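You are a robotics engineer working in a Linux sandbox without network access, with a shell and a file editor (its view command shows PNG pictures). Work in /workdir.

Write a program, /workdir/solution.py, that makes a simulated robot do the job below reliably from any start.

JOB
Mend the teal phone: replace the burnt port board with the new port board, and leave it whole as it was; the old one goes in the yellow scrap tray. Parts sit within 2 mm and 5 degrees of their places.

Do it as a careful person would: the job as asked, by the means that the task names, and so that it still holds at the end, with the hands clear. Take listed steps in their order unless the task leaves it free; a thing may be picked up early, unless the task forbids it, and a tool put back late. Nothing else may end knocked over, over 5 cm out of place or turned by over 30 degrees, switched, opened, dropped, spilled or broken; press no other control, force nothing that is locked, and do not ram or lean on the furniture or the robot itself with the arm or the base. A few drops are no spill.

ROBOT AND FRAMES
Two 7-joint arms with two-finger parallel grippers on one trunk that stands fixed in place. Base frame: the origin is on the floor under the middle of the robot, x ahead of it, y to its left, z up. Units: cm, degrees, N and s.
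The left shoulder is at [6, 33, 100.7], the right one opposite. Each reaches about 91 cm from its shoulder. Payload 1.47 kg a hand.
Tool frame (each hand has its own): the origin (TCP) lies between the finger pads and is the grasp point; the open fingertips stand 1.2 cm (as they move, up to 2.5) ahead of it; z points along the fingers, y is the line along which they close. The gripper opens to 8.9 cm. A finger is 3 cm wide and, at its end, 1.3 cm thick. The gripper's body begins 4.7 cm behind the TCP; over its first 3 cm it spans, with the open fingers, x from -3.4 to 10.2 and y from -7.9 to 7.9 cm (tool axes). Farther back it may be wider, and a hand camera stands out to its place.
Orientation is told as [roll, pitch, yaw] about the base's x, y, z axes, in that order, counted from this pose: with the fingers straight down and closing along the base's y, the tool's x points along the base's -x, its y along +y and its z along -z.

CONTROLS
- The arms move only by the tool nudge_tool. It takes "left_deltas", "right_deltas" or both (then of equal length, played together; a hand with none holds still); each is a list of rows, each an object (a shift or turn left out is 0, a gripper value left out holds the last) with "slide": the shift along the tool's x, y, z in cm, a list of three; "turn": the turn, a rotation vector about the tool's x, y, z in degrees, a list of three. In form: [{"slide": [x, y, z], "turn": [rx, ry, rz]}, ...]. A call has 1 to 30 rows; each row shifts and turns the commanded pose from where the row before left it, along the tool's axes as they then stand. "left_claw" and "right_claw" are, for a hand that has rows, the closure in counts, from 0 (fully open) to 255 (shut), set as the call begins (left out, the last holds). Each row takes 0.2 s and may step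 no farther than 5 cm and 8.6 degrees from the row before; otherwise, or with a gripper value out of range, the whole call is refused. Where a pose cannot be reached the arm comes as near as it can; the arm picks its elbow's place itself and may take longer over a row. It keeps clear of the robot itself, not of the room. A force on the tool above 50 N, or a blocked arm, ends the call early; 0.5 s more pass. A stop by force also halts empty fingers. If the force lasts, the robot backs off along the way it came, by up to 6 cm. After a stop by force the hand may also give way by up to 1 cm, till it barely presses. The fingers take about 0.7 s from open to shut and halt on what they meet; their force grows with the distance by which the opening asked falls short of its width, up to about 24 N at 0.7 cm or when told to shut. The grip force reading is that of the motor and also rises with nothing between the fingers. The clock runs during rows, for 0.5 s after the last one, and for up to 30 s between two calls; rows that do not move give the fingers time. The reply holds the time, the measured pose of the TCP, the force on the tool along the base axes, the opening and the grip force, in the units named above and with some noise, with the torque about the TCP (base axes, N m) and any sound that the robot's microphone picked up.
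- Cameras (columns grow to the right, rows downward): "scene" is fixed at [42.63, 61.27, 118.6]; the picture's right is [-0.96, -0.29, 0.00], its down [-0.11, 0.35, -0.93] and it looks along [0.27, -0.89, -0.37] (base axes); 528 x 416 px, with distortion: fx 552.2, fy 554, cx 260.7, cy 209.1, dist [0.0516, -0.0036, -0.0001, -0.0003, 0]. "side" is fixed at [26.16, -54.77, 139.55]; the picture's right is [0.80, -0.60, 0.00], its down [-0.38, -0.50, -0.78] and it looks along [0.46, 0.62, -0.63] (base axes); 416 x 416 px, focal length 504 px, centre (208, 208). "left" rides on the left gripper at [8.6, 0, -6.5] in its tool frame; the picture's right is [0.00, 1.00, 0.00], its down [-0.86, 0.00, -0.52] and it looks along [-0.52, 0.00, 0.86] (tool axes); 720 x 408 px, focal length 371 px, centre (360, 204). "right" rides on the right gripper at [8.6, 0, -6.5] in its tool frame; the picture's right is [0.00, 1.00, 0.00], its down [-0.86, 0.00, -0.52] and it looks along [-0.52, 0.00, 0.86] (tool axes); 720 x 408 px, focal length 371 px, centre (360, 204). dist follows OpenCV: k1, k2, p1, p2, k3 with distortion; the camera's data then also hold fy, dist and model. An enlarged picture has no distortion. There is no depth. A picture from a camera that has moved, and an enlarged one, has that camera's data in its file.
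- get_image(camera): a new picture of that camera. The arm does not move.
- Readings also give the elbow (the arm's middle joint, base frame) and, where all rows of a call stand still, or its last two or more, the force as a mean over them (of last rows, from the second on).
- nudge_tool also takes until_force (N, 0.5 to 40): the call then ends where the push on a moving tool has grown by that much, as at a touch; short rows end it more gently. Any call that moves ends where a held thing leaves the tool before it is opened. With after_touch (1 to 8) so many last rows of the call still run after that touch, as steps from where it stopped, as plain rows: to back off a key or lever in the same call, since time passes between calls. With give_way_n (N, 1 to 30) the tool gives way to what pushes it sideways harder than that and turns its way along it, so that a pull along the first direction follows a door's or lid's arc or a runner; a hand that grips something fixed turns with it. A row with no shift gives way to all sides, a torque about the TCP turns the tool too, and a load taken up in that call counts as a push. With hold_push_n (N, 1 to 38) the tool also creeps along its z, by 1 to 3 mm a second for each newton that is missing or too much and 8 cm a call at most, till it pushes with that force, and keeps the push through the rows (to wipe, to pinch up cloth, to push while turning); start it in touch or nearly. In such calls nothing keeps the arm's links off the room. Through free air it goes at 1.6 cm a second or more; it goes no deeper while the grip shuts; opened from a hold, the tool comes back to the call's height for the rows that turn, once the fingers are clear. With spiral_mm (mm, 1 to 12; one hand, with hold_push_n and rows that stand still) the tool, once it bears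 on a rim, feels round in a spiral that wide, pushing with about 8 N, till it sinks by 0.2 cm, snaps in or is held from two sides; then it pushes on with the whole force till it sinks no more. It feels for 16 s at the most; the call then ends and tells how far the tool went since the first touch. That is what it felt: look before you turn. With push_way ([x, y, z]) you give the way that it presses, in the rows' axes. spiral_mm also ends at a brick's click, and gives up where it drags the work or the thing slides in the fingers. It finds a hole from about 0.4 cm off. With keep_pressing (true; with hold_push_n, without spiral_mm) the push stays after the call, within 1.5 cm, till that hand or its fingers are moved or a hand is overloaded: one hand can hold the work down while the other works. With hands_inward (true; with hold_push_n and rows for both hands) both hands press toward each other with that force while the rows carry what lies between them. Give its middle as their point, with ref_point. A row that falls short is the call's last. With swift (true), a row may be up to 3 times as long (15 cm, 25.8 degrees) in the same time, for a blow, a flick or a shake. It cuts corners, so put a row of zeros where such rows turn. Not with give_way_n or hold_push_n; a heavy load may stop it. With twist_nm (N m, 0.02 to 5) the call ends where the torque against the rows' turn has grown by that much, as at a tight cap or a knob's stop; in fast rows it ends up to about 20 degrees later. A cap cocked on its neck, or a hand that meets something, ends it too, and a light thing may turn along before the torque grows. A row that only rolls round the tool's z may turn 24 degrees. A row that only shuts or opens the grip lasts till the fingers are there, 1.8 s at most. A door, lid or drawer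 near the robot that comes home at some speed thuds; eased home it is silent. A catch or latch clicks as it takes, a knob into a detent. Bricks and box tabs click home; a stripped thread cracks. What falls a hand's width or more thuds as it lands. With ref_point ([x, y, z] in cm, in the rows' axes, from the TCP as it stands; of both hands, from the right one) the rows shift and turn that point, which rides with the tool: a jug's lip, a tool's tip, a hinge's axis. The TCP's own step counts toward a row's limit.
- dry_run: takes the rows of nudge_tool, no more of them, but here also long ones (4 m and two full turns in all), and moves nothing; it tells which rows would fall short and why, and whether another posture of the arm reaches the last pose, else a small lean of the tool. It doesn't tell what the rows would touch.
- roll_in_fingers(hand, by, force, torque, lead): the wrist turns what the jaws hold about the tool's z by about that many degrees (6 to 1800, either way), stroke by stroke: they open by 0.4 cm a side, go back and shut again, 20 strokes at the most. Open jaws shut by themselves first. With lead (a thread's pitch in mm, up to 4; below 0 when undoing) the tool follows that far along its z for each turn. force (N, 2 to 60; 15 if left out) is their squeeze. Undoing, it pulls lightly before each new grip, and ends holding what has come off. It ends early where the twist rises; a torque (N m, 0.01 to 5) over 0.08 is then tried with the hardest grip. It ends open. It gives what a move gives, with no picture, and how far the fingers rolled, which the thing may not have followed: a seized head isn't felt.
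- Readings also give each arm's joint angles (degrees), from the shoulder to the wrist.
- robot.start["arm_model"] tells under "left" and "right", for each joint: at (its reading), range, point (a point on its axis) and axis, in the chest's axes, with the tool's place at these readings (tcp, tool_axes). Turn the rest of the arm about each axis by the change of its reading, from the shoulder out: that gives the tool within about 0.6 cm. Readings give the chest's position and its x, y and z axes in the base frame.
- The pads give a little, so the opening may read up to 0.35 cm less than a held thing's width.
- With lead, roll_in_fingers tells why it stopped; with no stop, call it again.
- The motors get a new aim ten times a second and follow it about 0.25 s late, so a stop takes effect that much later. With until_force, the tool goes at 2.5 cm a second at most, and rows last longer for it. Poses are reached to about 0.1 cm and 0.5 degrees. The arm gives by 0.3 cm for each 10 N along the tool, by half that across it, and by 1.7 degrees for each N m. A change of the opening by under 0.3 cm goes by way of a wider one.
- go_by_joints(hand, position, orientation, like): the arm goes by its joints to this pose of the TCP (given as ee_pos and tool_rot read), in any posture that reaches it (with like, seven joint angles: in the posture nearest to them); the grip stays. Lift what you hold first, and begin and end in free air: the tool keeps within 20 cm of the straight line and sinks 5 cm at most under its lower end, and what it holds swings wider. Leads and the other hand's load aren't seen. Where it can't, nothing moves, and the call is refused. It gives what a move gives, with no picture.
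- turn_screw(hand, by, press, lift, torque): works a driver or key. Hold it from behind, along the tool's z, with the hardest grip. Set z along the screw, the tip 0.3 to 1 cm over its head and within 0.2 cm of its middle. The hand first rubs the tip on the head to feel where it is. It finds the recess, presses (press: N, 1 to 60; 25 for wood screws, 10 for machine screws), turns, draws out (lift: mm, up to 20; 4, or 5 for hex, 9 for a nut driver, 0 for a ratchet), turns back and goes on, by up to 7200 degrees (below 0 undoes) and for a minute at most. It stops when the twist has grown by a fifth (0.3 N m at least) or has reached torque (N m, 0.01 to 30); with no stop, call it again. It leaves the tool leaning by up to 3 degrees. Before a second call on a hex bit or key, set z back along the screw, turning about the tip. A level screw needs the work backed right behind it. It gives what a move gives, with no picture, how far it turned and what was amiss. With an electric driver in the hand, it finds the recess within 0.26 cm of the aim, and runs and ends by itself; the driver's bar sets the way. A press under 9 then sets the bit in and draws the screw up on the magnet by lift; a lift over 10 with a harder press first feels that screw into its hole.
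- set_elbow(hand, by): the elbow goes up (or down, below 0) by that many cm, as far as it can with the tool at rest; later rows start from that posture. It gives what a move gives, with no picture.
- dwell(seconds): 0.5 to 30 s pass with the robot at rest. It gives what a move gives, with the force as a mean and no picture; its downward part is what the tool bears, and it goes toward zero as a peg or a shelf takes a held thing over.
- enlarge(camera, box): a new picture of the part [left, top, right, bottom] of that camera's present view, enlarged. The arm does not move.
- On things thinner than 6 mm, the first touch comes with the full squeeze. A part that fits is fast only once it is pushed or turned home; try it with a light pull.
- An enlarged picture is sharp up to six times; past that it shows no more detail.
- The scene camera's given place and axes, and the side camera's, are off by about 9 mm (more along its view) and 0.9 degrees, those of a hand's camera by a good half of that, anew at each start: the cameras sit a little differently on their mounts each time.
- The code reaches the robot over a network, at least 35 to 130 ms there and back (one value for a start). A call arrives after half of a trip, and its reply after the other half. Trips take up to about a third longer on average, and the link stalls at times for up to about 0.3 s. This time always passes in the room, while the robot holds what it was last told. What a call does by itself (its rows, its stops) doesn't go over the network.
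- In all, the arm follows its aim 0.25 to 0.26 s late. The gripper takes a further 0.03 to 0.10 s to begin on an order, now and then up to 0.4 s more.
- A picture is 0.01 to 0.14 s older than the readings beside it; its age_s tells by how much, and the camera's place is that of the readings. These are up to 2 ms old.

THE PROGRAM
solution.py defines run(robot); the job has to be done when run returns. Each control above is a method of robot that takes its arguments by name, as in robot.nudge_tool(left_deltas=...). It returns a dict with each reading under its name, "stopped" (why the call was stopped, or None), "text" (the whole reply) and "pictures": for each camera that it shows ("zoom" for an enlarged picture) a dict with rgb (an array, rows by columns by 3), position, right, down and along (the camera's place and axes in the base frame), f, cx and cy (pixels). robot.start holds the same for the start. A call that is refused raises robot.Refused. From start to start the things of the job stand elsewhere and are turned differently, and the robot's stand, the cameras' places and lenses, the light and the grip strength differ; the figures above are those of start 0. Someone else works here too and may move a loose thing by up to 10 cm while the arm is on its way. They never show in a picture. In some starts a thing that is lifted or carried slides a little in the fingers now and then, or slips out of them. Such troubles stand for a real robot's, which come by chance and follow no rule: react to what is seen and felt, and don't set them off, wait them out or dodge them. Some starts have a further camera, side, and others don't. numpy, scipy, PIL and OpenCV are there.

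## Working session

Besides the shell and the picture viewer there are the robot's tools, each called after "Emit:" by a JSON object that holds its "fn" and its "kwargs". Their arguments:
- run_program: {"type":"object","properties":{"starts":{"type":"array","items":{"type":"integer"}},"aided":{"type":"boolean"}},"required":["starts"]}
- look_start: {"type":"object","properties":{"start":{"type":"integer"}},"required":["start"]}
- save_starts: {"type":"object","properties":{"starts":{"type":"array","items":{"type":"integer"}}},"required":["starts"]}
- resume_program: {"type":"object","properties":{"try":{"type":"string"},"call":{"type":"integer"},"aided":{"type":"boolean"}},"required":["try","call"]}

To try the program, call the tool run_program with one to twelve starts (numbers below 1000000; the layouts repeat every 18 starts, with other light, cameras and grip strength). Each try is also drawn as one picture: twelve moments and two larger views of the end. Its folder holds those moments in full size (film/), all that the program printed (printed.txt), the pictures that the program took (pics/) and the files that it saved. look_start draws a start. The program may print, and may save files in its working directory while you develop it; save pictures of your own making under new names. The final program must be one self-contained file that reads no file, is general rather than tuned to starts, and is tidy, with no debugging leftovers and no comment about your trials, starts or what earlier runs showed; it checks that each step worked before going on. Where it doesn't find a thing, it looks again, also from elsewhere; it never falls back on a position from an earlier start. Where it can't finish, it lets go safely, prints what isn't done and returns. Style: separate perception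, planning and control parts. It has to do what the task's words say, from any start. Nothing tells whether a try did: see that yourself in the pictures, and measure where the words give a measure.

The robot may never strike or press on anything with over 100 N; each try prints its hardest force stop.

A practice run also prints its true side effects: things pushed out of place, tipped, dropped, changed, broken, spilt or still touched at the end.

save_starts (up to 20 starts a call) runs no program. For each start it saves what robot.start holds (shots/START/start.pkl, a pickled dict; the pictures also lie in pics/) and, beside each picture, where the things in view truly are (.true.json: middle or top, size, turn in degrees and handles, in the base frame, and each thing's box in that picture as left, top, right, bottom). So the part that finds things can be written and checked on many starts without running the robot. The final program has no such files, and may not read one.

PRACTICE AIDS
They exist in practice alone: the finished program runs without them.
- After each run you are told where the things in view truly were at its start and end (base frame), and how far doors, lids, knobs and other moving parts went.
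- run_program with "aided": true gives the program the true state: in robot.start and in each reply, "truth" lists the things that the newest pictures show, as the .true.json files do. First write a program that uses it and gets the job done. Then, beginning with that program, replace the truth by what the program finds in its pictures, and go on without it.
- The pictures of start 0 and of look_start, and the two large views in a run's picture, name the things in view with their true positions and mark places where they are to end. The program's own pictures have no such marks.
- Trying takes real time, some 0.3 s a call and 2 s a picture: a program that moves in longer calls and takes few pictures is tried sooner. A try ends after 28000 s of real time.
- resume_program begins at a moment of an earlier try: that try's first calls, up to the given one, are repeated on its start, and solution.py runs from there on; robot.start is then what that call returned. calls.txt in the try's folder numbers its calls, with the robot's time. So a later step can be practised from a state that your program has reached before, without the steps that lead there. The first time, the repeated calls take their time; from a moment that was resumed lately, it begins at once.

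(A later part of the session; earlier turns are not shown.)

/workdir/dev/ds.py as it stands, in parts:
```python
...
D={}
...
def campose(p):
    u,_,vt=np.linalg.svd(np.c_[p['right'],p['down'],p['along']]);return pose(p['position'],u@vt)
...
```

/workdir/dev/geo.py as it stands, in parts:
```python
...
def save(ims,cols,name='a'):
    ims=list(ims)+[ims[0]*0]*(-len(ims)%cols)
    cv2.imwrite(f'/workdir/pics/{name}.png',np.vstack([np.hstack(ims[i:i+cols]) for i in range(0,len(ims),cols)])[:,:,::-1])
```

```bash
cd /workdir; cat src/20_shapes.py src/30_perception.py src/50_control.py
```

```text
# ======================================================================
# What the things look like
# ======================================================================

Block = namedtuple("Block", "x y z colour corner", defaults=(0.0,))


def shade(rgb):
    """Colour as two tints and a brightness, on a scale where light changes it little."""
    red, green, blue = np.moveaxis(np.log(np.asarray(rgb, np.float32) + 12), -1, 0)
    return np.stack([red - green, 0.8 * (blue - green), 0.17 * (red + green + blue)], -1)


def outline(block, spacing, inset=0.0):
    """Points round a block, clear of its corners, each with its outward direction."""
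    points, outward = [], []
    for across, along in ((0, 1), (1, 0)):
        low, high = block[along]
        clear = max(block.corner, 0.15 * min(high - low, 0.8))
        count = max(1, round((high - low - 2 * clear) / spacing))
        for place in low + clear + (high - low - 2 * clear) * (np.arange(count) + 0.5) / count:
            for edge, sign in zip(block[across], (-1, 1)):
                points.append(np.eye(3)[across] * (edge - sign * inset) + np.eye(3)[along] * place)
                outward.append(np.eye(3)[across] * sign)
    return np.array(points), np.array(outward)


def bounds(blocks):
    """The blocks' lowest and highest corners."""
    return np.array([block[:3] for block in blocks], float).transpose(0, 2, 1)


def screened(points, eye, boxes):
    """Which points have one of the boxes between them and the eye."""
    way = (eye - points)[:, None] + 1e-9
    low, high = (boxes[:, 0] - points[:, None]) / way, (boxes[:, 1] - points[:, None]) / way
    return (np.maximum(np.minimum(low, high).max(2), 0) < np.maximum(low, high).min(2)).any(1)


class Shape:
    """A thing as coloured blocks, about the middle of its foot. A block with no height is a print."""

    def __init__(self, name, blocks):
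        self.name, self.blocks = name, blocks
        self.boxes = bounds([block for block in blocks if block.z[1] > block.z[0]])
        self.low, self.high = self.boxes[:, 0].min(0), self.boxes[:, 1].max(0)
        self.middle = (self.low + self.high) / 2
        self.radius = norm(self.high - self.middle)
        self.corners = np.array(list(itertools.product(*zip(self.low, self.high))))
        columns = []
        for index, block in enumerate(blocks):
            points, outward = outline(block, min(0.3, self.radius / 16))
            printed = block.z[0] == block.z[1]
            for height, face in ((block.z[1], 1), (block.z[0], -1))[:1 if printed else 2]:
                columns += [(point + UP * height, way, face, printed, shade(block.colour), index)
                            for point, way in zip(points, outward)]
        self.points, self.outward, self.face, self.printed, self.shades, self.owner = map(np.array, zip(*columns))

    def edges_seen_from(self, eye):
        """The edge points that show as a print's border or a block's silhouette."""
        to_eye = eye - self.points
        face_shows = to_eye[:, 2] * self.face > 0
        side_shows = (to_eye * self.outward).sum(1) > 0
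        shows = np.where(self.printed, face_shows, face_shows != side_shows)
        just_outside = self.points + 0.02 * self.outward + 0.02 * UP * np.sign(to_eye[:, 2:])
        return np.flatnonzero(shows & ~screened(just_outside, eye, self.boxes))


# ======================================================================
# Perception
# ======================================================================

class Eye:
    """How far a hand camera truly sits from its given place."""

    def __init__(self):
        self.error = np.zeros(6)


class View:
    """One picture of a hand camera."""

    def __init__(self, picture, eye, opening):
        left, _, right = np.linalg.svd(np.c_[picture["right"], picture["down"], picture["along"]])
        self.given = pose(picture["position"], left @ right)
        self.tool = self.given @ inverse(CAMERA_MOUNT)
        self.eye, self.focal = eye, picture["f"]
        self.centre = np.array([picture["cx"], picture["cy"]]) - 0.5
        self.rgb = cv2.GaussianBlur(np.asarray(picture["rgb"], np.float32), (0, 0), 0.7)
        self.size = np.array(self.rgb.shape[1::-1])
        self.fingers = finger_boxes(opening, margin=0.15)

    @property
    def camera(self):
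        return nudged(self.given, self.eye.error)

    def project(self, frame, points):
        """The pixels and depths of points given in a frame."""
        seen = apply(inverse(self.camera) @ frame, points)
        depth = np.maximum(seen[..., 2], 1.0)
        return self.centre + self.focal * seen[..., :2] / depth[..., None], depth

    def shows(self, frame, points, border=3):
        """Which points lie in the picture and not behind a finger."""
        pixels, _ = self.project(frame, points)
        to_tool = inverse(self.tool)
        hidden = screened(apply(to_tool @ frame, points), (to_tool @ self.camera)[:3, 3], self.fingers)
        return ((pixels > border) & (pixels < self.size - 1 - border)).all(1) & ~hidden


def sample(image, pixels):
    """The image's values at rows and columns of pixels."""
    return cv2.remap(image, pixels.astype(np.float32), None, cv2.INTER_LINEAR, borderMode=cv2.BORDER_REPLICATE)


Edges = namedtuple("Edges", "view index pixels normals found")


def find_edges(view, shape, place, span):
    """Looks for each of the shape's edge points up to span (cm) to either side of where it is expected."""
    index = shape.edges_seen_from((inverse(place) @ view.camera)[:3, 3])
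    index = index[view.shows(place, shape.points[index], border=8)]
    if not len(index):
        return Edges(view, index, np.zeros((0, 2)), np.zeros((0, 2)), np.zeros(0, bool))
    points, outward = shape.points[index], shape.outward[index]
    pixels, depth = view.project(place, points)
    along = view.project(place, points + 0.1 * np.cross(UP, outward))[0] - pixels
    normals = along[:, ::-1] * (1, -1) / (np.linalg.norm(along, axis=1, keepdims=True) + 1e-9)
    inward = np.where(shape.printed[index], 0, shape.face[index])[:, None] * UP + outward
    normals *= -np.sign(((view.project(place, points - 0.1 * inward)[0] - pixels) * normals).sum(1))[:, None]
    reach = max(3.0, span * view.focal / depth.mean())
    offsets = np.arange(-math.ceil(reach) - 5, math.ceil(reach) + 6)
    profile = sample(view.rgb, pixels[:, None] + offsets[:, None] * normals[:, None])
    shades = shade(profile)
    unlike = np.linalg.norm(shades - shape.shades[index][:, None], axis=2)
    inner, outer = unlike[:, 3:-7], unlike[:, 7:-3]
    step = np.linalg.norm(shades[:, 6:-4] - shades[:, 4:-6], axis=2)
    score = step * np.exp(-(inner / 0.55) ** 2) * np.clip((outer - inner) / 0.15 + 0.3, 0, 1)
    best = np.argmax(score * np.exp(-0.5 * (offsets[5:-5] / reach) ** 2), axis=1)
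    rows = np.arange(len(index))
    window = best[:, None] + np.arange(2, 9)
    slope = np.linalg.norm(np.diff(profile[rows[:, None], window], axis=1), axis=2) ** 2 + 1e-6
    shift = (slope * (offsets[window[:, :-1]] + 0.5)).sum(1) / slope.sum(1)
    return Edges(view, index, pixels + shift[:, None] * normals, normals, score[rows, best] > 0.06)


def edge_gaps(edges, shape, place):
    """How far, in cm, each edge point is from where the picture shows it."""
    pixels, depth = edges.view.project(place, shape.points[edges.index])
    return ((pixels - edges.pixels) * edges.normals).sum(1) * depth / edges.view.focal


# ======================================================================
# Control
# ======================================================================

class Setback(Exception):
    """A step went wrong in a way that a fresh look and another attempt may put right."""


class Hand:
    """Moves one hand and keeps track of the pose that it was last told to take."""

    def __init__(self, robot, side):
        self.robot, self.side = robot, side
        self.arm = Arm(robot.start, side)
        self.reply = robot.start
        self.aim = self.pose
        self.sounds = ""

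    def reading(self, name):
        return self.reply[f"{self.side}_{name}"]

    @property
    def pose(self):
        angles = Rotation.from_euler("xyz", self.reading("tool_rot"), degrees=True)
        return pose(self.reading("ee_pos"), angles.as_matrix() @ FINGERS_DOWN)

    @property
    def opening(self):
        return self.reading("gripper_width")

    def steps(self, start, end, speed, turn_speed):
        """The poses of the rows that lead from start to end, at 0.2 s a row."""
        (yaw0, lean0), (yaw1, lean1) = yaw_and_lean(start), yaw_and_lean(end)
        yaw0, yaw1 = self.arm.wound(yaw0), self.arm.wound(yaw1)
        way = end[:3, 3] - start[:3, 3]
        angle = math.hypot(yaw1 - yaw0, norm(lean1 - lean0))
        count = max(1, math.ceil(5 * max(norm(way) / speed, angle / turn_speed)))
        return [pose(start[:3, 3] + way * share,
                     tool_rotation(yaw0 + (yaw1 - yaw0) * share, lean0 + (lean1 - lean0) * share))
                for share in np.arange(1, count + 1) / count]

    def move(self, *targets, speed=20.0, turn_speed=38.0, rest=0, opening=None, **options):
        """Goes through the targets; tells whether the move was ended by a touch."""
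        path = [self.aim]
        for target in targets:
            path += self.steps(path[-1], target, speed, turn_speed)
        path += [path[-1]] * rest
        if opening is not None:
            options[f"{self.side}_claw"] = round(float(np.interp(opening, OPENINGS, CLAW_COUNTS)))
        for first in range(0, len(path) - 1, 30):
            if self.play(path[first:first + 31], options):
                return True
        return False

    def play(self, path, options):
        changes = [difference(a, b) for a, b in zip(path, path[1:])]
        rows = [{"slide": change[:3].tolist(), "turn": change[3:].tolist()} for change in changes]
        self.reply = self.robot.nudge_tool(**{f"{self.side}_deltas": rows}, **options)
        text, stopped = self.reply["text"], self.reply["stopped"] or ""
        self.sounds += "".join(line for line in text.splitlines() if line.startswith("heard"))
        if "row's line" in stopped:
            way = unit(path[-1][:3, 3] - path[0][:3, 3])
            self.aim = shifted(path[0], way * (way @ (self.pose[:3, 3] - path[0][:3, 3])))
            return True
        if stopped or "out of reach" in text:
            self.aim = self.pose
            raise Setback(stopped or f"the {self.side} hand fell short")
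        self.aim = path[-1]
        return False

    def go_by_joints(self, target, posture):
        angles = Rotation.from_matrix(target[:3, :3] @ FINGERS_DOWN).as_euler("xyz", degrees=True)
        self.reply = self.robot.go_by_joints(hand=self.side, position=target[:3, 3].tolist(),
                                             orientation=angles.tolist(), like=list(posture))
        self.aim = target
        if self.reply["stopped"]:
            self.aim = self.pose
            raise Setback(self.reply["stopped"])

    def grip(self, opening):
        self.move(rest=3, opening=opening)
```

```bash
cd /workdir; for f in dev/mk.sh dev/dbg.py dev/ds.py dev/geo.py dev/cal1.py dev/mont.py; do echo "#### $f"; cat $f; done
```

```text
#### dev/mk.sh
#!/bin/bash
# all sources but the job, plus helpers, plus stdin
cd /workdir
cat $(ls src/*.py | grep -v 90_) dev/dbg.py - > solution.py
#### dev/dbg.py
import pickle
def truth(r): return {t['name']:t for t in r.get('truth',[])}
def tt(robot,side,*names):
    r=robot.get_image(camera=side)
    return ' '.join('%s %s y%d t%d;'%(t['name'].split()[-1],t['centre'],t['yaw'],t['tilt']) for t in r.get('truth',[]) if 'centre' in t and any(n in t['name'] for n in names))
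def T(x,y,z,yaw,lean=(0,0,0)): return pose((x,y,z),tool_rotation(yaw,lean))
def show(h,tag=''):
    print(tag,'t',h.reply['clock'],'aim',h.aim[:3,3].round(2),'p',h.reading('ee_pos'),h.reading('tool_rot'),'F',h.reading('wrist_force'),'w',h.opening,h.reading('gripper_force'),h.sounds);h.sounds=''
def lookpose(P,dist,yaw,tilt,up=12):
    R=turn(UP*yaw)@turn((0,-tilt,0))@FINGERS_DOWN;a=math.radians(31.15-up)
    return pose(np.array(P)-dist*(R@[-math.sin(a),0,math.cos(a)])-R@CAMERA_MOUNT[:3,3],R)
DATA=[]
def shot(h,P,w,tag):
    c=apply(inverse(h.pose@CAMERA_MOUNT),P);u,v=360+371*c[0]/c[2],204+371*c[1]/c[2];hh=w*408/720
    l=np.clip(u-w/2,0,720-w);t=np.clip(v-hh/2,0,408-hh)
    r=h.robot.enlarge(camera=h.side,box=[int(l),int(t),int(l+w),int(t+hh)])
    DATA.append(dict(tag=tag,side=h.side,pic=r['pictures']['zoom'],tool=h.pose,opening=h.opening))
def dump(): pickle.dump(DATA,open('data.pkl','wb'))
#### dev/ds.py
import json,glob,sys
exec(open('/workdir/src/10_geometry.py').read());exec(open('/workdir/src/15_robot.py').read())
np.set_printoptions(suppress=True,precision=3,linewidth=160)
def loadpic(f):
    p=json.load(open(f[:-4]+'.json'));p={k:(np.array(v) if isinstance(v,list) else v) for k,v in p.items()}
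    p['rgb']=cv2.imread(f)[:,:,::-1].copy();return p
fs=sorted(glob.glob('/workdir/runs/018_start12/pics/*zoom.png'))
tags=['cover']*8+['new']*4+['tray']*3+['cover_g']*2+['battery']*4+['battery_g']*2+['frame']*4+['frame_g']*2+['chassis']*4+['burnt']*4+['burnt_g']
D={}
for f,t in zip(fs,tags): D.setdefault(t,[]).append(loadpic(f))
def campose(p):
    u,_,vt=np.linalg.svd(np.c_[p['right'],p['down'],p['along']]);return pose(p['position'],u@vt)
def rect(p,err,frame,hx,hy,res,z=0,fs=1):
    xs=(np.arange(int(2*hx*res))+.5)/res-hx;ys=hy-(np.arange(int(2*hy*res))+.5)/res
    X,Y=np.meshgrid(xs,ys);P=np.stack([X,Y,X*0+z],-1)
    c=apply(inverse(nudged(campose(p),err))@frame,P)
    u=p['cx']+fs*p['f']*c[...,0]/c[...,2]-.5;v=p['cy']+fs*p['f']*c[...,1]/c[...,2]-.5
    return cv2.remap(p['rgb'],u.astype('f4'),v.astype('f4'),cv2.INTER_CUBIC)
PH=flat(58,1,76.4,-90)
#### dev/geo.py
from ds import *
exec(open('/workdir/src/20_shapes.py').read());exec(open('/workdir/src/30_perception.py').read())
from scipy.optimize import least_squares
eye=Eye()
def V(tag,op=8.9): return [View(p,eye,op) for p in D[tag]]
def mark(x,y,z,c): return Block(x,y,(z,z),c)
def draw(v,shape,place,span=.1):
    e=find_edges(v,shape,place,span);im=np.ascontiguousarray(v.rgb.astype('u1'))
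    px=v.project(place,shape.points[e.index])[0];g=edge_gaps(e,shape,place)
    for p,f,d in zip(px,e.found,g): cv2.circle(im,(int(p[0]*16),int(p[1]*16)),20,(0,255,0) if f and abs(d)<.03 else ((255,255,0) if f else (255,0,255)),-1,cv2.LINE_AA,4)
    return im
def save(ims,cols,name='a'):
    ims=list(ims)+[ims[0]*0]*(-len(ims)%cols)
    cv2.imwrite(f'/workdir/pics/{name}.png',np.vstack([np.hstack(ims[i:i+cols]) for i in range(0,len(ims),cols)])[:,:,::-1])
#### dev/cal1.py
from geo import *
def cover(q):
    return Shape('c',[Block((-6.2,6.2),(-2.9,2.9),(0,.8),(45,145,135),.7),mark(q[0:2],q[2:4],q[4],(42,42,40))]+[mark(q[5:7],(q[7]+q[8]*k-q[9],q[7]+q[8]*k+q[9]),q[4],(35,45,42)) for k in range(5)])
q=np.array([4.08,5.6,.34,2.18,.8,-5.28,-4.4,-1.42,.26,.045]);S=cover(q);vs=V('cover')
body=Shape('c',S.blocks[:1])
for span,sh in ((1.5,body),(1,body),(.5,body),(.2,body)):
    E=[find_edges(v,sh,PH,span) for v in vs]
    def res(x):
        eye.error=x;return np.concatenate([edge_gaps(e,sh,PH)[e.found] for e in E])
    s=least_squares(res,eye.error,loss='cauchy',f_scale=span/5);eye.error=s.x;print(s.x,np.median(abs(s.fun)))
np.save('err12.npy',eye.error)
def grid(im,hx,hy,res,st=.5):
    im=im.copy()
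    for x in np.arange(-10,10,st):
        u=int((x+hx)*res);cv2.line(im,(u,0),(u,10 if x%1 else 20),(255,255,255),1)
        v=int((hy-x)*res);cv2.line(im,(0,v),(10 if x%1 else 20,v),(255,255,255),1)
    return im
def med(tag,fr,hx,hy,res,z):
    a=np.array([rect(p,eye.error,fr,hx,hy,res,z) for p in D[tag]]).astype(float);a[a.sum(-1)==0]=np.nan
    return np.nan_to_num(np.nanmean(a,0)).astype('u1')
save([med('cover',PH,7,3.5,50,.8),med('battery',PH,7,3.5,50,.6),med('frame',PH,7,3.5,50,.6),med('chassis',PH,7,3.5,50,-.05),
 med('new',flat(50.4,-12.7,75.4,89),2.8,1.4,125,.1),med('burnt',flat(58,6,76.33,0),2.8,1.4,125,.1),med('chassis',PH,11.2,5.6,31.25,-1.4),med('tray',flat(64.1,-18,74.2,-8),10,5,35,1.8)],2)
#### dev/mont.py
import sys,glob
from PIL import Image
# usage: mont.py out cols files...
out,cols=sys.argv[1],int(sys.argv[2]);fs=sys.argv[3:]
rot=False;sc=1
if fs[0]=='-r':rot=True;fs=fs[1:]
if fs[0].startswith('-s'):sc=float(fs[0][2:]);fs=fs[1:]
ims=[Image.open(f).convert('RGB') for f in fs]
if rot: ims=[i.rotate(180) for i in ims]
if sc!=1: ims=[i.resize((int(i.width*sc),int(i.height*sc)),Image.LANCZOS) for i in ims]
w=max(i.width for i in ims);h=max(i.height for i in ims)
M=Image.new('RGB',(w*cols,h*((len(ims)+cols-1)//cols)))
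for k,im in enumerate(ims): M.paste(im,((k%cols)*w,(k//cols)*h))
M.save('/workdir/pics/'+out+'.png')
```

View /workdir/pics/a.png

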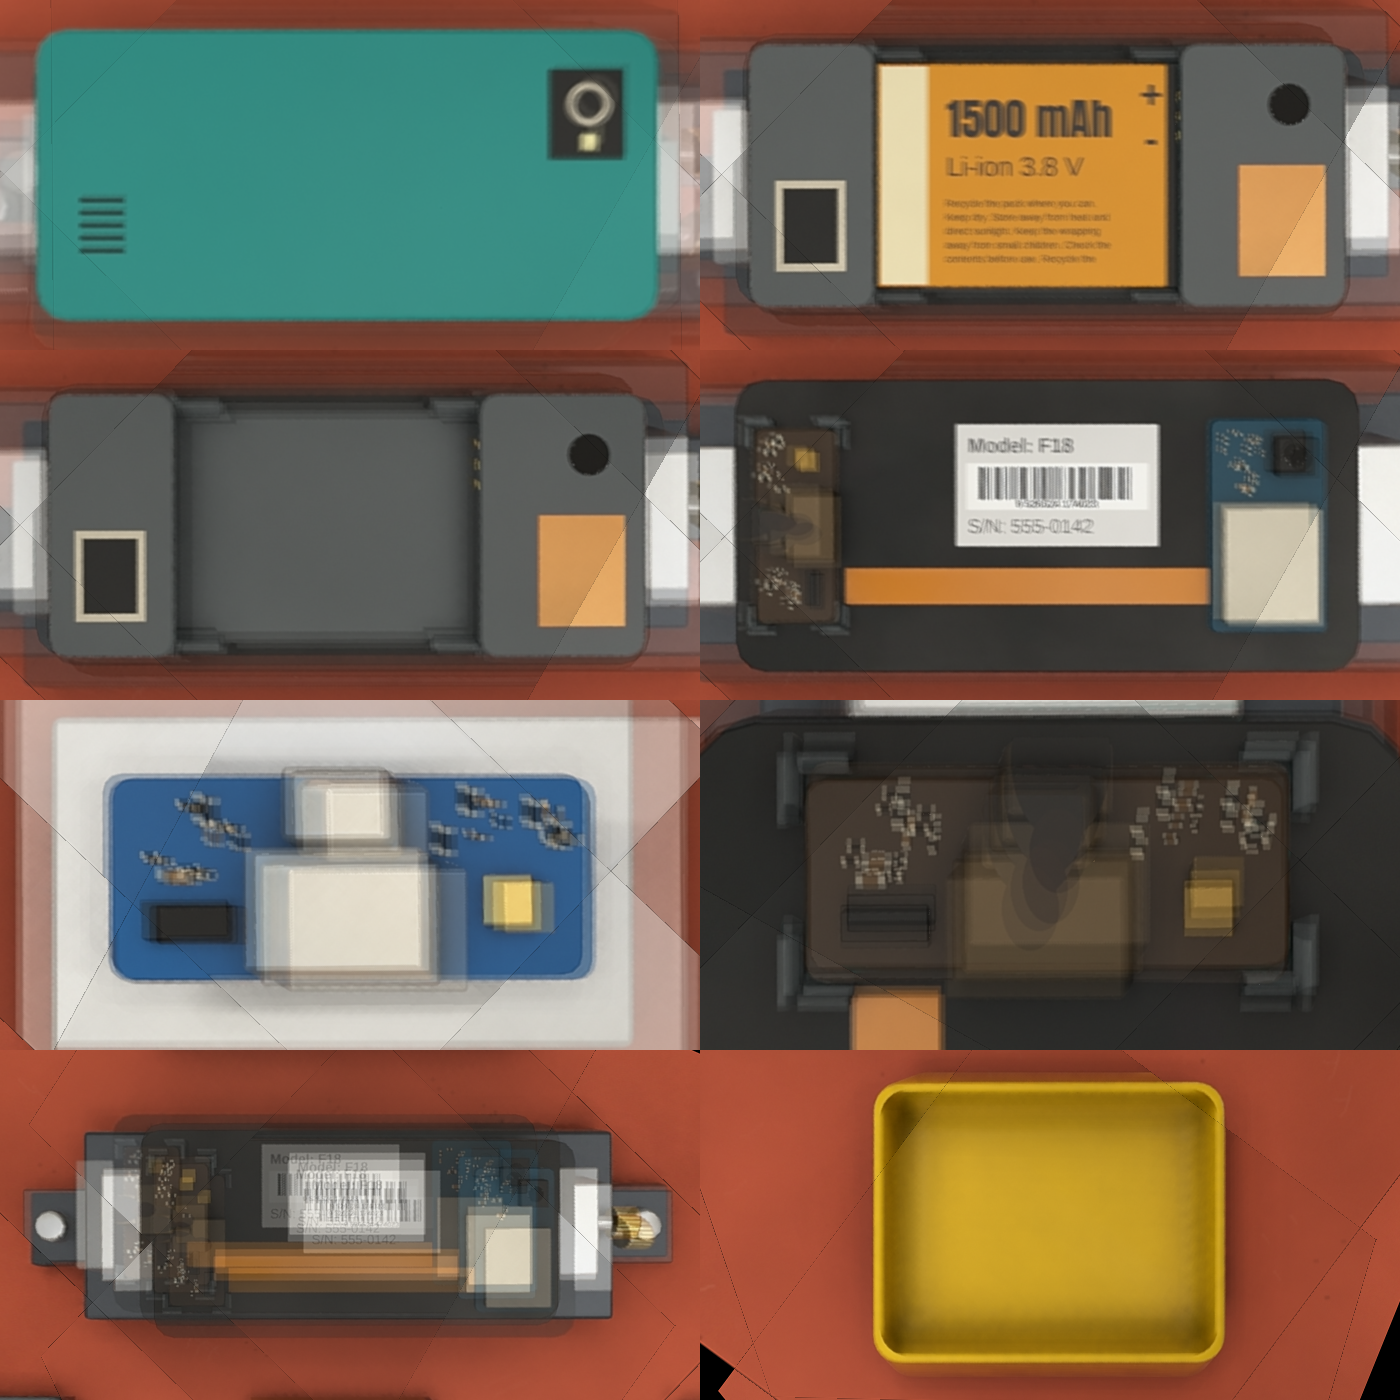

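```bash
cd /workdir; ls shots/3 shots/3/pics; cat shots/3/pics/*left*.true.json | head -c 3000; ls runs/018_start12; cat dev/kin.py | head -60
```

```text
shots/3:
pics
start.pkl

shots/3/pics:
000_left.json
000_left.png
000_left.true.json
000_right.json
000_right.png
000_right.true.json
000_scene.json
000_scene.png
000_scene.true.json
000_side.json
000_side.png
000_side.true.json
{"time_s": 0.0, "things": [{"name": "new port board", "centre": [63.6, -13.1, 75.6], "size": [1.6, 3.8, 0.4], "yaw": -7.0, "tilt": 0, "foot_top_z": [75.4, 75.8], "box": [67, 277, 106, 292]}, {"name": "teal back cover", "centre": [68.0, 6.0, 76.8], "size": [12.4, 5.8, 0.8], "yaw": -90.0, "tilt": 0, "foot_top_z": [76.4, 77.2], "box": [216, 299, 316, 340]}, {"name": "scrap", "top": [73.5, -8.8, 74.6], "size": [9.4, 7.4], "yaw": -148.0}, {"name": "board rest", "centre": [63.6, -13.1, 74.8], "size": [5.8, 3.4, 1.2], "yaw": -97.0, "tilt": 0, "foot_top_z": [74.2, 75.4], "box": [61, 263, 122, 291]}, {"name": "orange phone", "centre": [64.0, -36.0, 74.6], "size": [12.4, 5.8, 0.8], "yaw": -86.0, "tilt": 0, "foot_top_z": [74.2, 75.0]}, {"name": "yellow scrap tray", "centre": [73.5, -8.8, 75.1], "size": [10.0, 8.0, 1.8], "yaw": -148.0, "tilt": 0, "foot_top_z": [74.2, 76.0], "box": [97, 302, 161, 357]}]}calls.txt
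film
film.png
pics
printed.txt
solution.py
import numpy as np,pickle
from lib import *
class Kin:
    def __init__(s,start,side):
        m=start['arm_model'][side]
        s.at=np.array(m['at']);s.rng=np.array(m['range']);s.pt=np.array(m['point']);s.ax=np.array(m['axis'])
        s.ax/=np.linalg.norm(s.ax,axis=1)[:,None]
        s.tcp=np.array(m['tcp']);s.T=np.array(m['tool_axes']).T;s.ch=np.array(start['chest position'])
    def fk(s,q):
        R=np.eye(3);t=np.zeros(3);P=[];A=[]
        for i in range(7):
            P.append(R@s.pt[i]+t+s.ch);A.append(R@s.ax[i])
            Ri=Rot.from_rotvec(s.ax[i]*(q[i]-s.at[i]),degrees=True).as_matrix()
            t=R@(s.pt[i]-Ri@s.pt[i])+t;R=R@Ri
        return R@s.tcp+t+s.ch,R@s.T,np.array(P),np.array(A)
    def ik(s,p,R,q,it=100):
        q=np.array(q,float)
        for k in range(it):
            pp,RR,P,A=s.fk(q)
            e=np.r_[p-pp,20*Rot.from_matrix(R@RR.T).as_rotvec()]
            if np.linalg.norm(e)<.02:break
            J=np.r_[np.cross(A,pp-P).T,20*A.T]
            dq=np.degrees(J.T@np.linalg.solve(J@J.T+1*np.eye(6),e))
            dq*=min(1,10/np.abs(dq).max())
            q=np.clip(q+dq,s.rng[:,0],s.rng[:,1])
        return q,np.linalg.norm(e)
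if __name__=='__main__':
    st=pickle.load(open('/workdir/shots/0/start.pkl','rb'))
    for side in ('left','right'):
        K=Kin(st,side)
        print(np.linalg.norm(np.diff(K.pt,axis=0),axis=1),np.linalg.norm(K.pt[3]-K.pt[0]))
        for q4 in range(0,60,10):
            q=K.at.copy();q[3]=q4;P=K.fk(q)[2];print(q4,np.linalg.norm(P[5]-P[0]))
    K=Kin(st,'right')
    for z in (76,82,90):
      for tilt in (0,10,20):
        q=K.at
        for d in np.arange(45,95,.5):
            q,e=K.ik(np.array([6+d,-33,z]),toolR(0,tilt),q)
            if e>.05:break
        print(z,tilt,d,q.round())
    for P in ([53,6,77],[58,11,77],[63,-4,77],[68,1,77],[68,6,77],[68,16,77],[52,-11,76],[65,-31,76],[70,-5,76]):
      for side in ('left','right'):
        K=Kin(st,side);q,e=K.ik(np.array(P),toolR(0),K.at)
        print(P,side,q.round(),round(e,2),K.fk(q)[2][3].round())
```

View /workdir/start0/pics/000_scene.png

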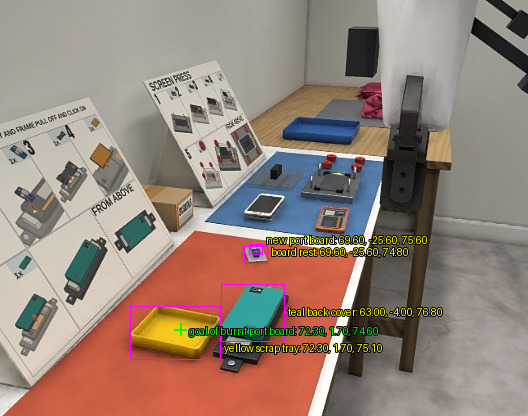

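```bash
cd /workdir/dev; cat > t1.py <<'E'
from geo import *
save([p['rgb'] for p in D['new']]+[p['rgb'] for p in D['burnt'][:2]]+[D['cover_g'][0]['rgb'],D['burnt_g'][0]['rgb']],2)
for t in D: print(t,[(p['rgb'].shape[:2],round(p['f']),campose(p)[:3,3].round(0).tolist()) for p in D[t]][:3])
E
python3 t1.py; cat ../runs/018_start12/solution.py | tail -60
```

```text
cover [((408, 720), 580, [56.0, 3.0, 96.0]), ((408, 720), 580, [64.0, 8.0, 93.0]), ((408, 720), 580, [59.0, 0.0, 96.0])]
new [((408, 720), 1559, [48.0, -11.0, 92.0]), ((408, 720), 1570, [56.0, -7.0, 90.0]), ((408, 720), 1570, [51.0, -14.0, 93.0])]
tray [((408, 720), 636, [60.0, -15.0, 94.0]), ((408, 720), 636, [71.0, -11.0, 93.0]), ((408, 720), 636, [62.0, -28.0, 93.0])]
cover_g [((408, 720), 445, [58.0, 10.0, 85.0]), ((408, 720), 445, [58.0, 10.0, 87.0])]
battery [((408, 720), 636, [56.0, 3.0, 96.0]), ((408, 720), 636, [64.0, 8.0, 94.0]), ((408, 720), 636, [59.0, 0.0, 96.0])]
battery_g [((408, 720), 445, [58.0, 10.0, 86.0]), ((408, 720), 445, [58.0, 10.0, 87.0])]
frame [((408, 720), 636, [56.0, 3.0, 96.0]), ((408, 720), 636, [64.0, 8.0, 94.0]), ((408, 720), 636, [59.0, -0.0, 96.0])]
frame_g [((408, 720), 445, [58.0, 5.0, 85.0]), ((408, 720), 445, [58.0, 5.0, 87.0])]
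chassis [((408, 720), 636, [56.0, 3.0, 96.0]), ((408, 720), 636, [64.0, 8.0, 93.0]), ((408, 720), 636, [59.0, 0.0, 96.0])]
burnt [((408, 720), 1570, [56.0, 8.0, 93.0]), ((408, 720), 1559, [64.0, 12.0, 91.0]), ((408, 720), 1559, [59.0, 5.0, 94.0])]
burnt_g [((408, 720), 1112, [67.0, 6.0, 86.0])]

    def go_by_joints(self, target, posture):
        angles = Rotation.from_matrix(target[:3, :3] @ FINGERS_DOWN).as_euler("xyz", degrees=True)
        self.reply = self.robot.go_by_joints(hand=self.side, position=target[:3, 3].tolist(),
                                             orientation=angles.tolist(), like=list(posture))
        self.aim = target
        if self.reply["stopped"]:
            self.aim = self.pose
            raise Setback(self.reply["stopped"])

    def grip(self, opening):
        self.move(rest=3, opening=opening)


import pickle
def truth(r): return {t['name']:t for t in r.get('truth',[])}
def tt(robot,side,*names):
    r=robot.get_image(camera=side)
    return ' '.join('%s %s y%d t%d;'%(t['name'].split()[-1],t['centre'],t['yaw'],t['tilt']) for t in r.get('truth',[]) if 'centre' in t and any(n in t['name'] for n in names))
def T(x,y,z,yaw,lean=(0,0,0)): return pose((x,y,z),tool_rotation(yaw,lean))
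def show(h,tag=''):
    print(tag,'t',h.reply['clock'],'aim',h.aim[:3,3].round(2),'p',h.reading('ee_pos'),h.reading('tool_rot'),'F',h.reading('wrist_force'),'w',h.opening,h.reading('gripper_force'),h.sounds);h.sounds=''
def lookpose(P,dist,yaw,tilt,up=12):
    R=turn(UP*yaw)@turn((0,-tilt,0))@FINGERS_DOWN;a=math.radians(31.15-up)
    return pose(np.array(P)-dist*(R@[-math.sin(a),0,math.cos(a)])-R@CAMERA_MOUNT[:3,3],R)
DATA=[]
def shot(h,P,w,tag):
    c=apply(inverse(h.pose@CAMERA_MOUNT),P);u,v=360+371*c[0]/c[2],204+371*c[1]/c[2];hh=w*408/720
    l=np.clip(u-w/2,0,720-w);t=np.clip(v-hh/2,0,408-hh)
    r=h.robot.enlarge(camera=h.side,box=[int(l),int(t),int(l+w),int(t+hh)])
    DATA.append(dict(tag=tag,side=h.side,pic=r['pictures']['zoom'],tool=h.pose,opening=h.opening))
def dump(): pickle.dump(DATA,open('data.pkl','wb'))
def views(A,P,w,tag,dist=19,vs=((-45,-10),(-135,10),(-225,-15),(-300,15))):
    for yaw,tilt in vs:
        t=lookpose(P,dist,yaw,tilt)
        if A.arm.slack(t)<0: print('skip',tag,yaw);continue
        try: A.move(shifted(t,UP*1),t,rest=2)
        except Setback as e: print(tag,yaw,tilt,round(A.arm.slack(t),1),round(A.arm.slack(A.pose),1),[l for l in A.reply['text'].split('\n') if 'reach' in l],A.reading('joint angles'));A.move(rest=2)
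        shot(A,P,w,tag)
def pull(A,x,y,w,z,tag,yaw=-90):
    A.move(T(x,y,84,yaw),opening=w+1.2);A.move(T(x,y,z+tip_reach(w),yaw),speed=5,rest=1);A.grip(0)
    shot(A,[x,y+(2 if w>5 else 0),z],600 if w>2 else 240,tag+'_grip');A.move(T(x,y,z+tip_reach(w)+1.5,yaw),speed=2,rest=1);shot(A,[x,y+(2 if w>5 else 0),z+1.5],600 if w>2 else 240,tag+'_held')
def put(A,x,y,w,z,yaw=-90):
    A.move(T(x,y,A.aim[2,3],yaw),speed=10);A.move(T(x,y,z+.5,yaw),speed=5);A.move(T(x,y,z-.5,yaw),speed=.6,until_force=2);A.grip(w+1.2);A.move(T(x,y,85,yaw))
def run(robot):
    L=Hand(robot,'left');A=Hand(robot,'right');c=np.array([58,1,76.8])
    L.go_by_joints(T(38,38,103,90),(5,-10,-10,120,0,70,-90));show(L);print(L.reply['text'][-300:],L.reading('joint angles'))
    A.go_by_joints(T(52,-18,98,-90),(45,20,-25,110,10,65,-75));show(A);print(A.reading('joint angles'))
    views(A,c,460,'cover');views(A,c,400,'cover',24,((-30,30),(-90,-25),(-160,-25),(-270,25)))
    b=np.array([50.4,-12.7,75.6]);views(A,b,170,'new',17)
    views(A,[64.1,-18,75],420,'tray',20,((-45,-5),(-135,10),(-280,10)))
    pull(A,58,1,5.8,76.5,'cover');put(A,67,1,5.8,76.5)
    views(A,c,420,'battery')
    pull(A,58,1.4,4.4,76.6,'battery');put(A,50,1,4.4,76.6)
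    views(A,c,420,'frame')
    pull(A,58,-3.3,5.2,76.5,'frame');put(A,50,12,5.2,76.6)
    views(A,c,420,'chassis');views(A,c+[0,5,-.3],170,'burnt',17)
    pull(A,58,6,1.6,76.5,'burnt',-180);put(A,63,-18,1.6,77.2,-180)
    views(A,c+[0,5,-.3],170,'seat',17)
    dump()
```

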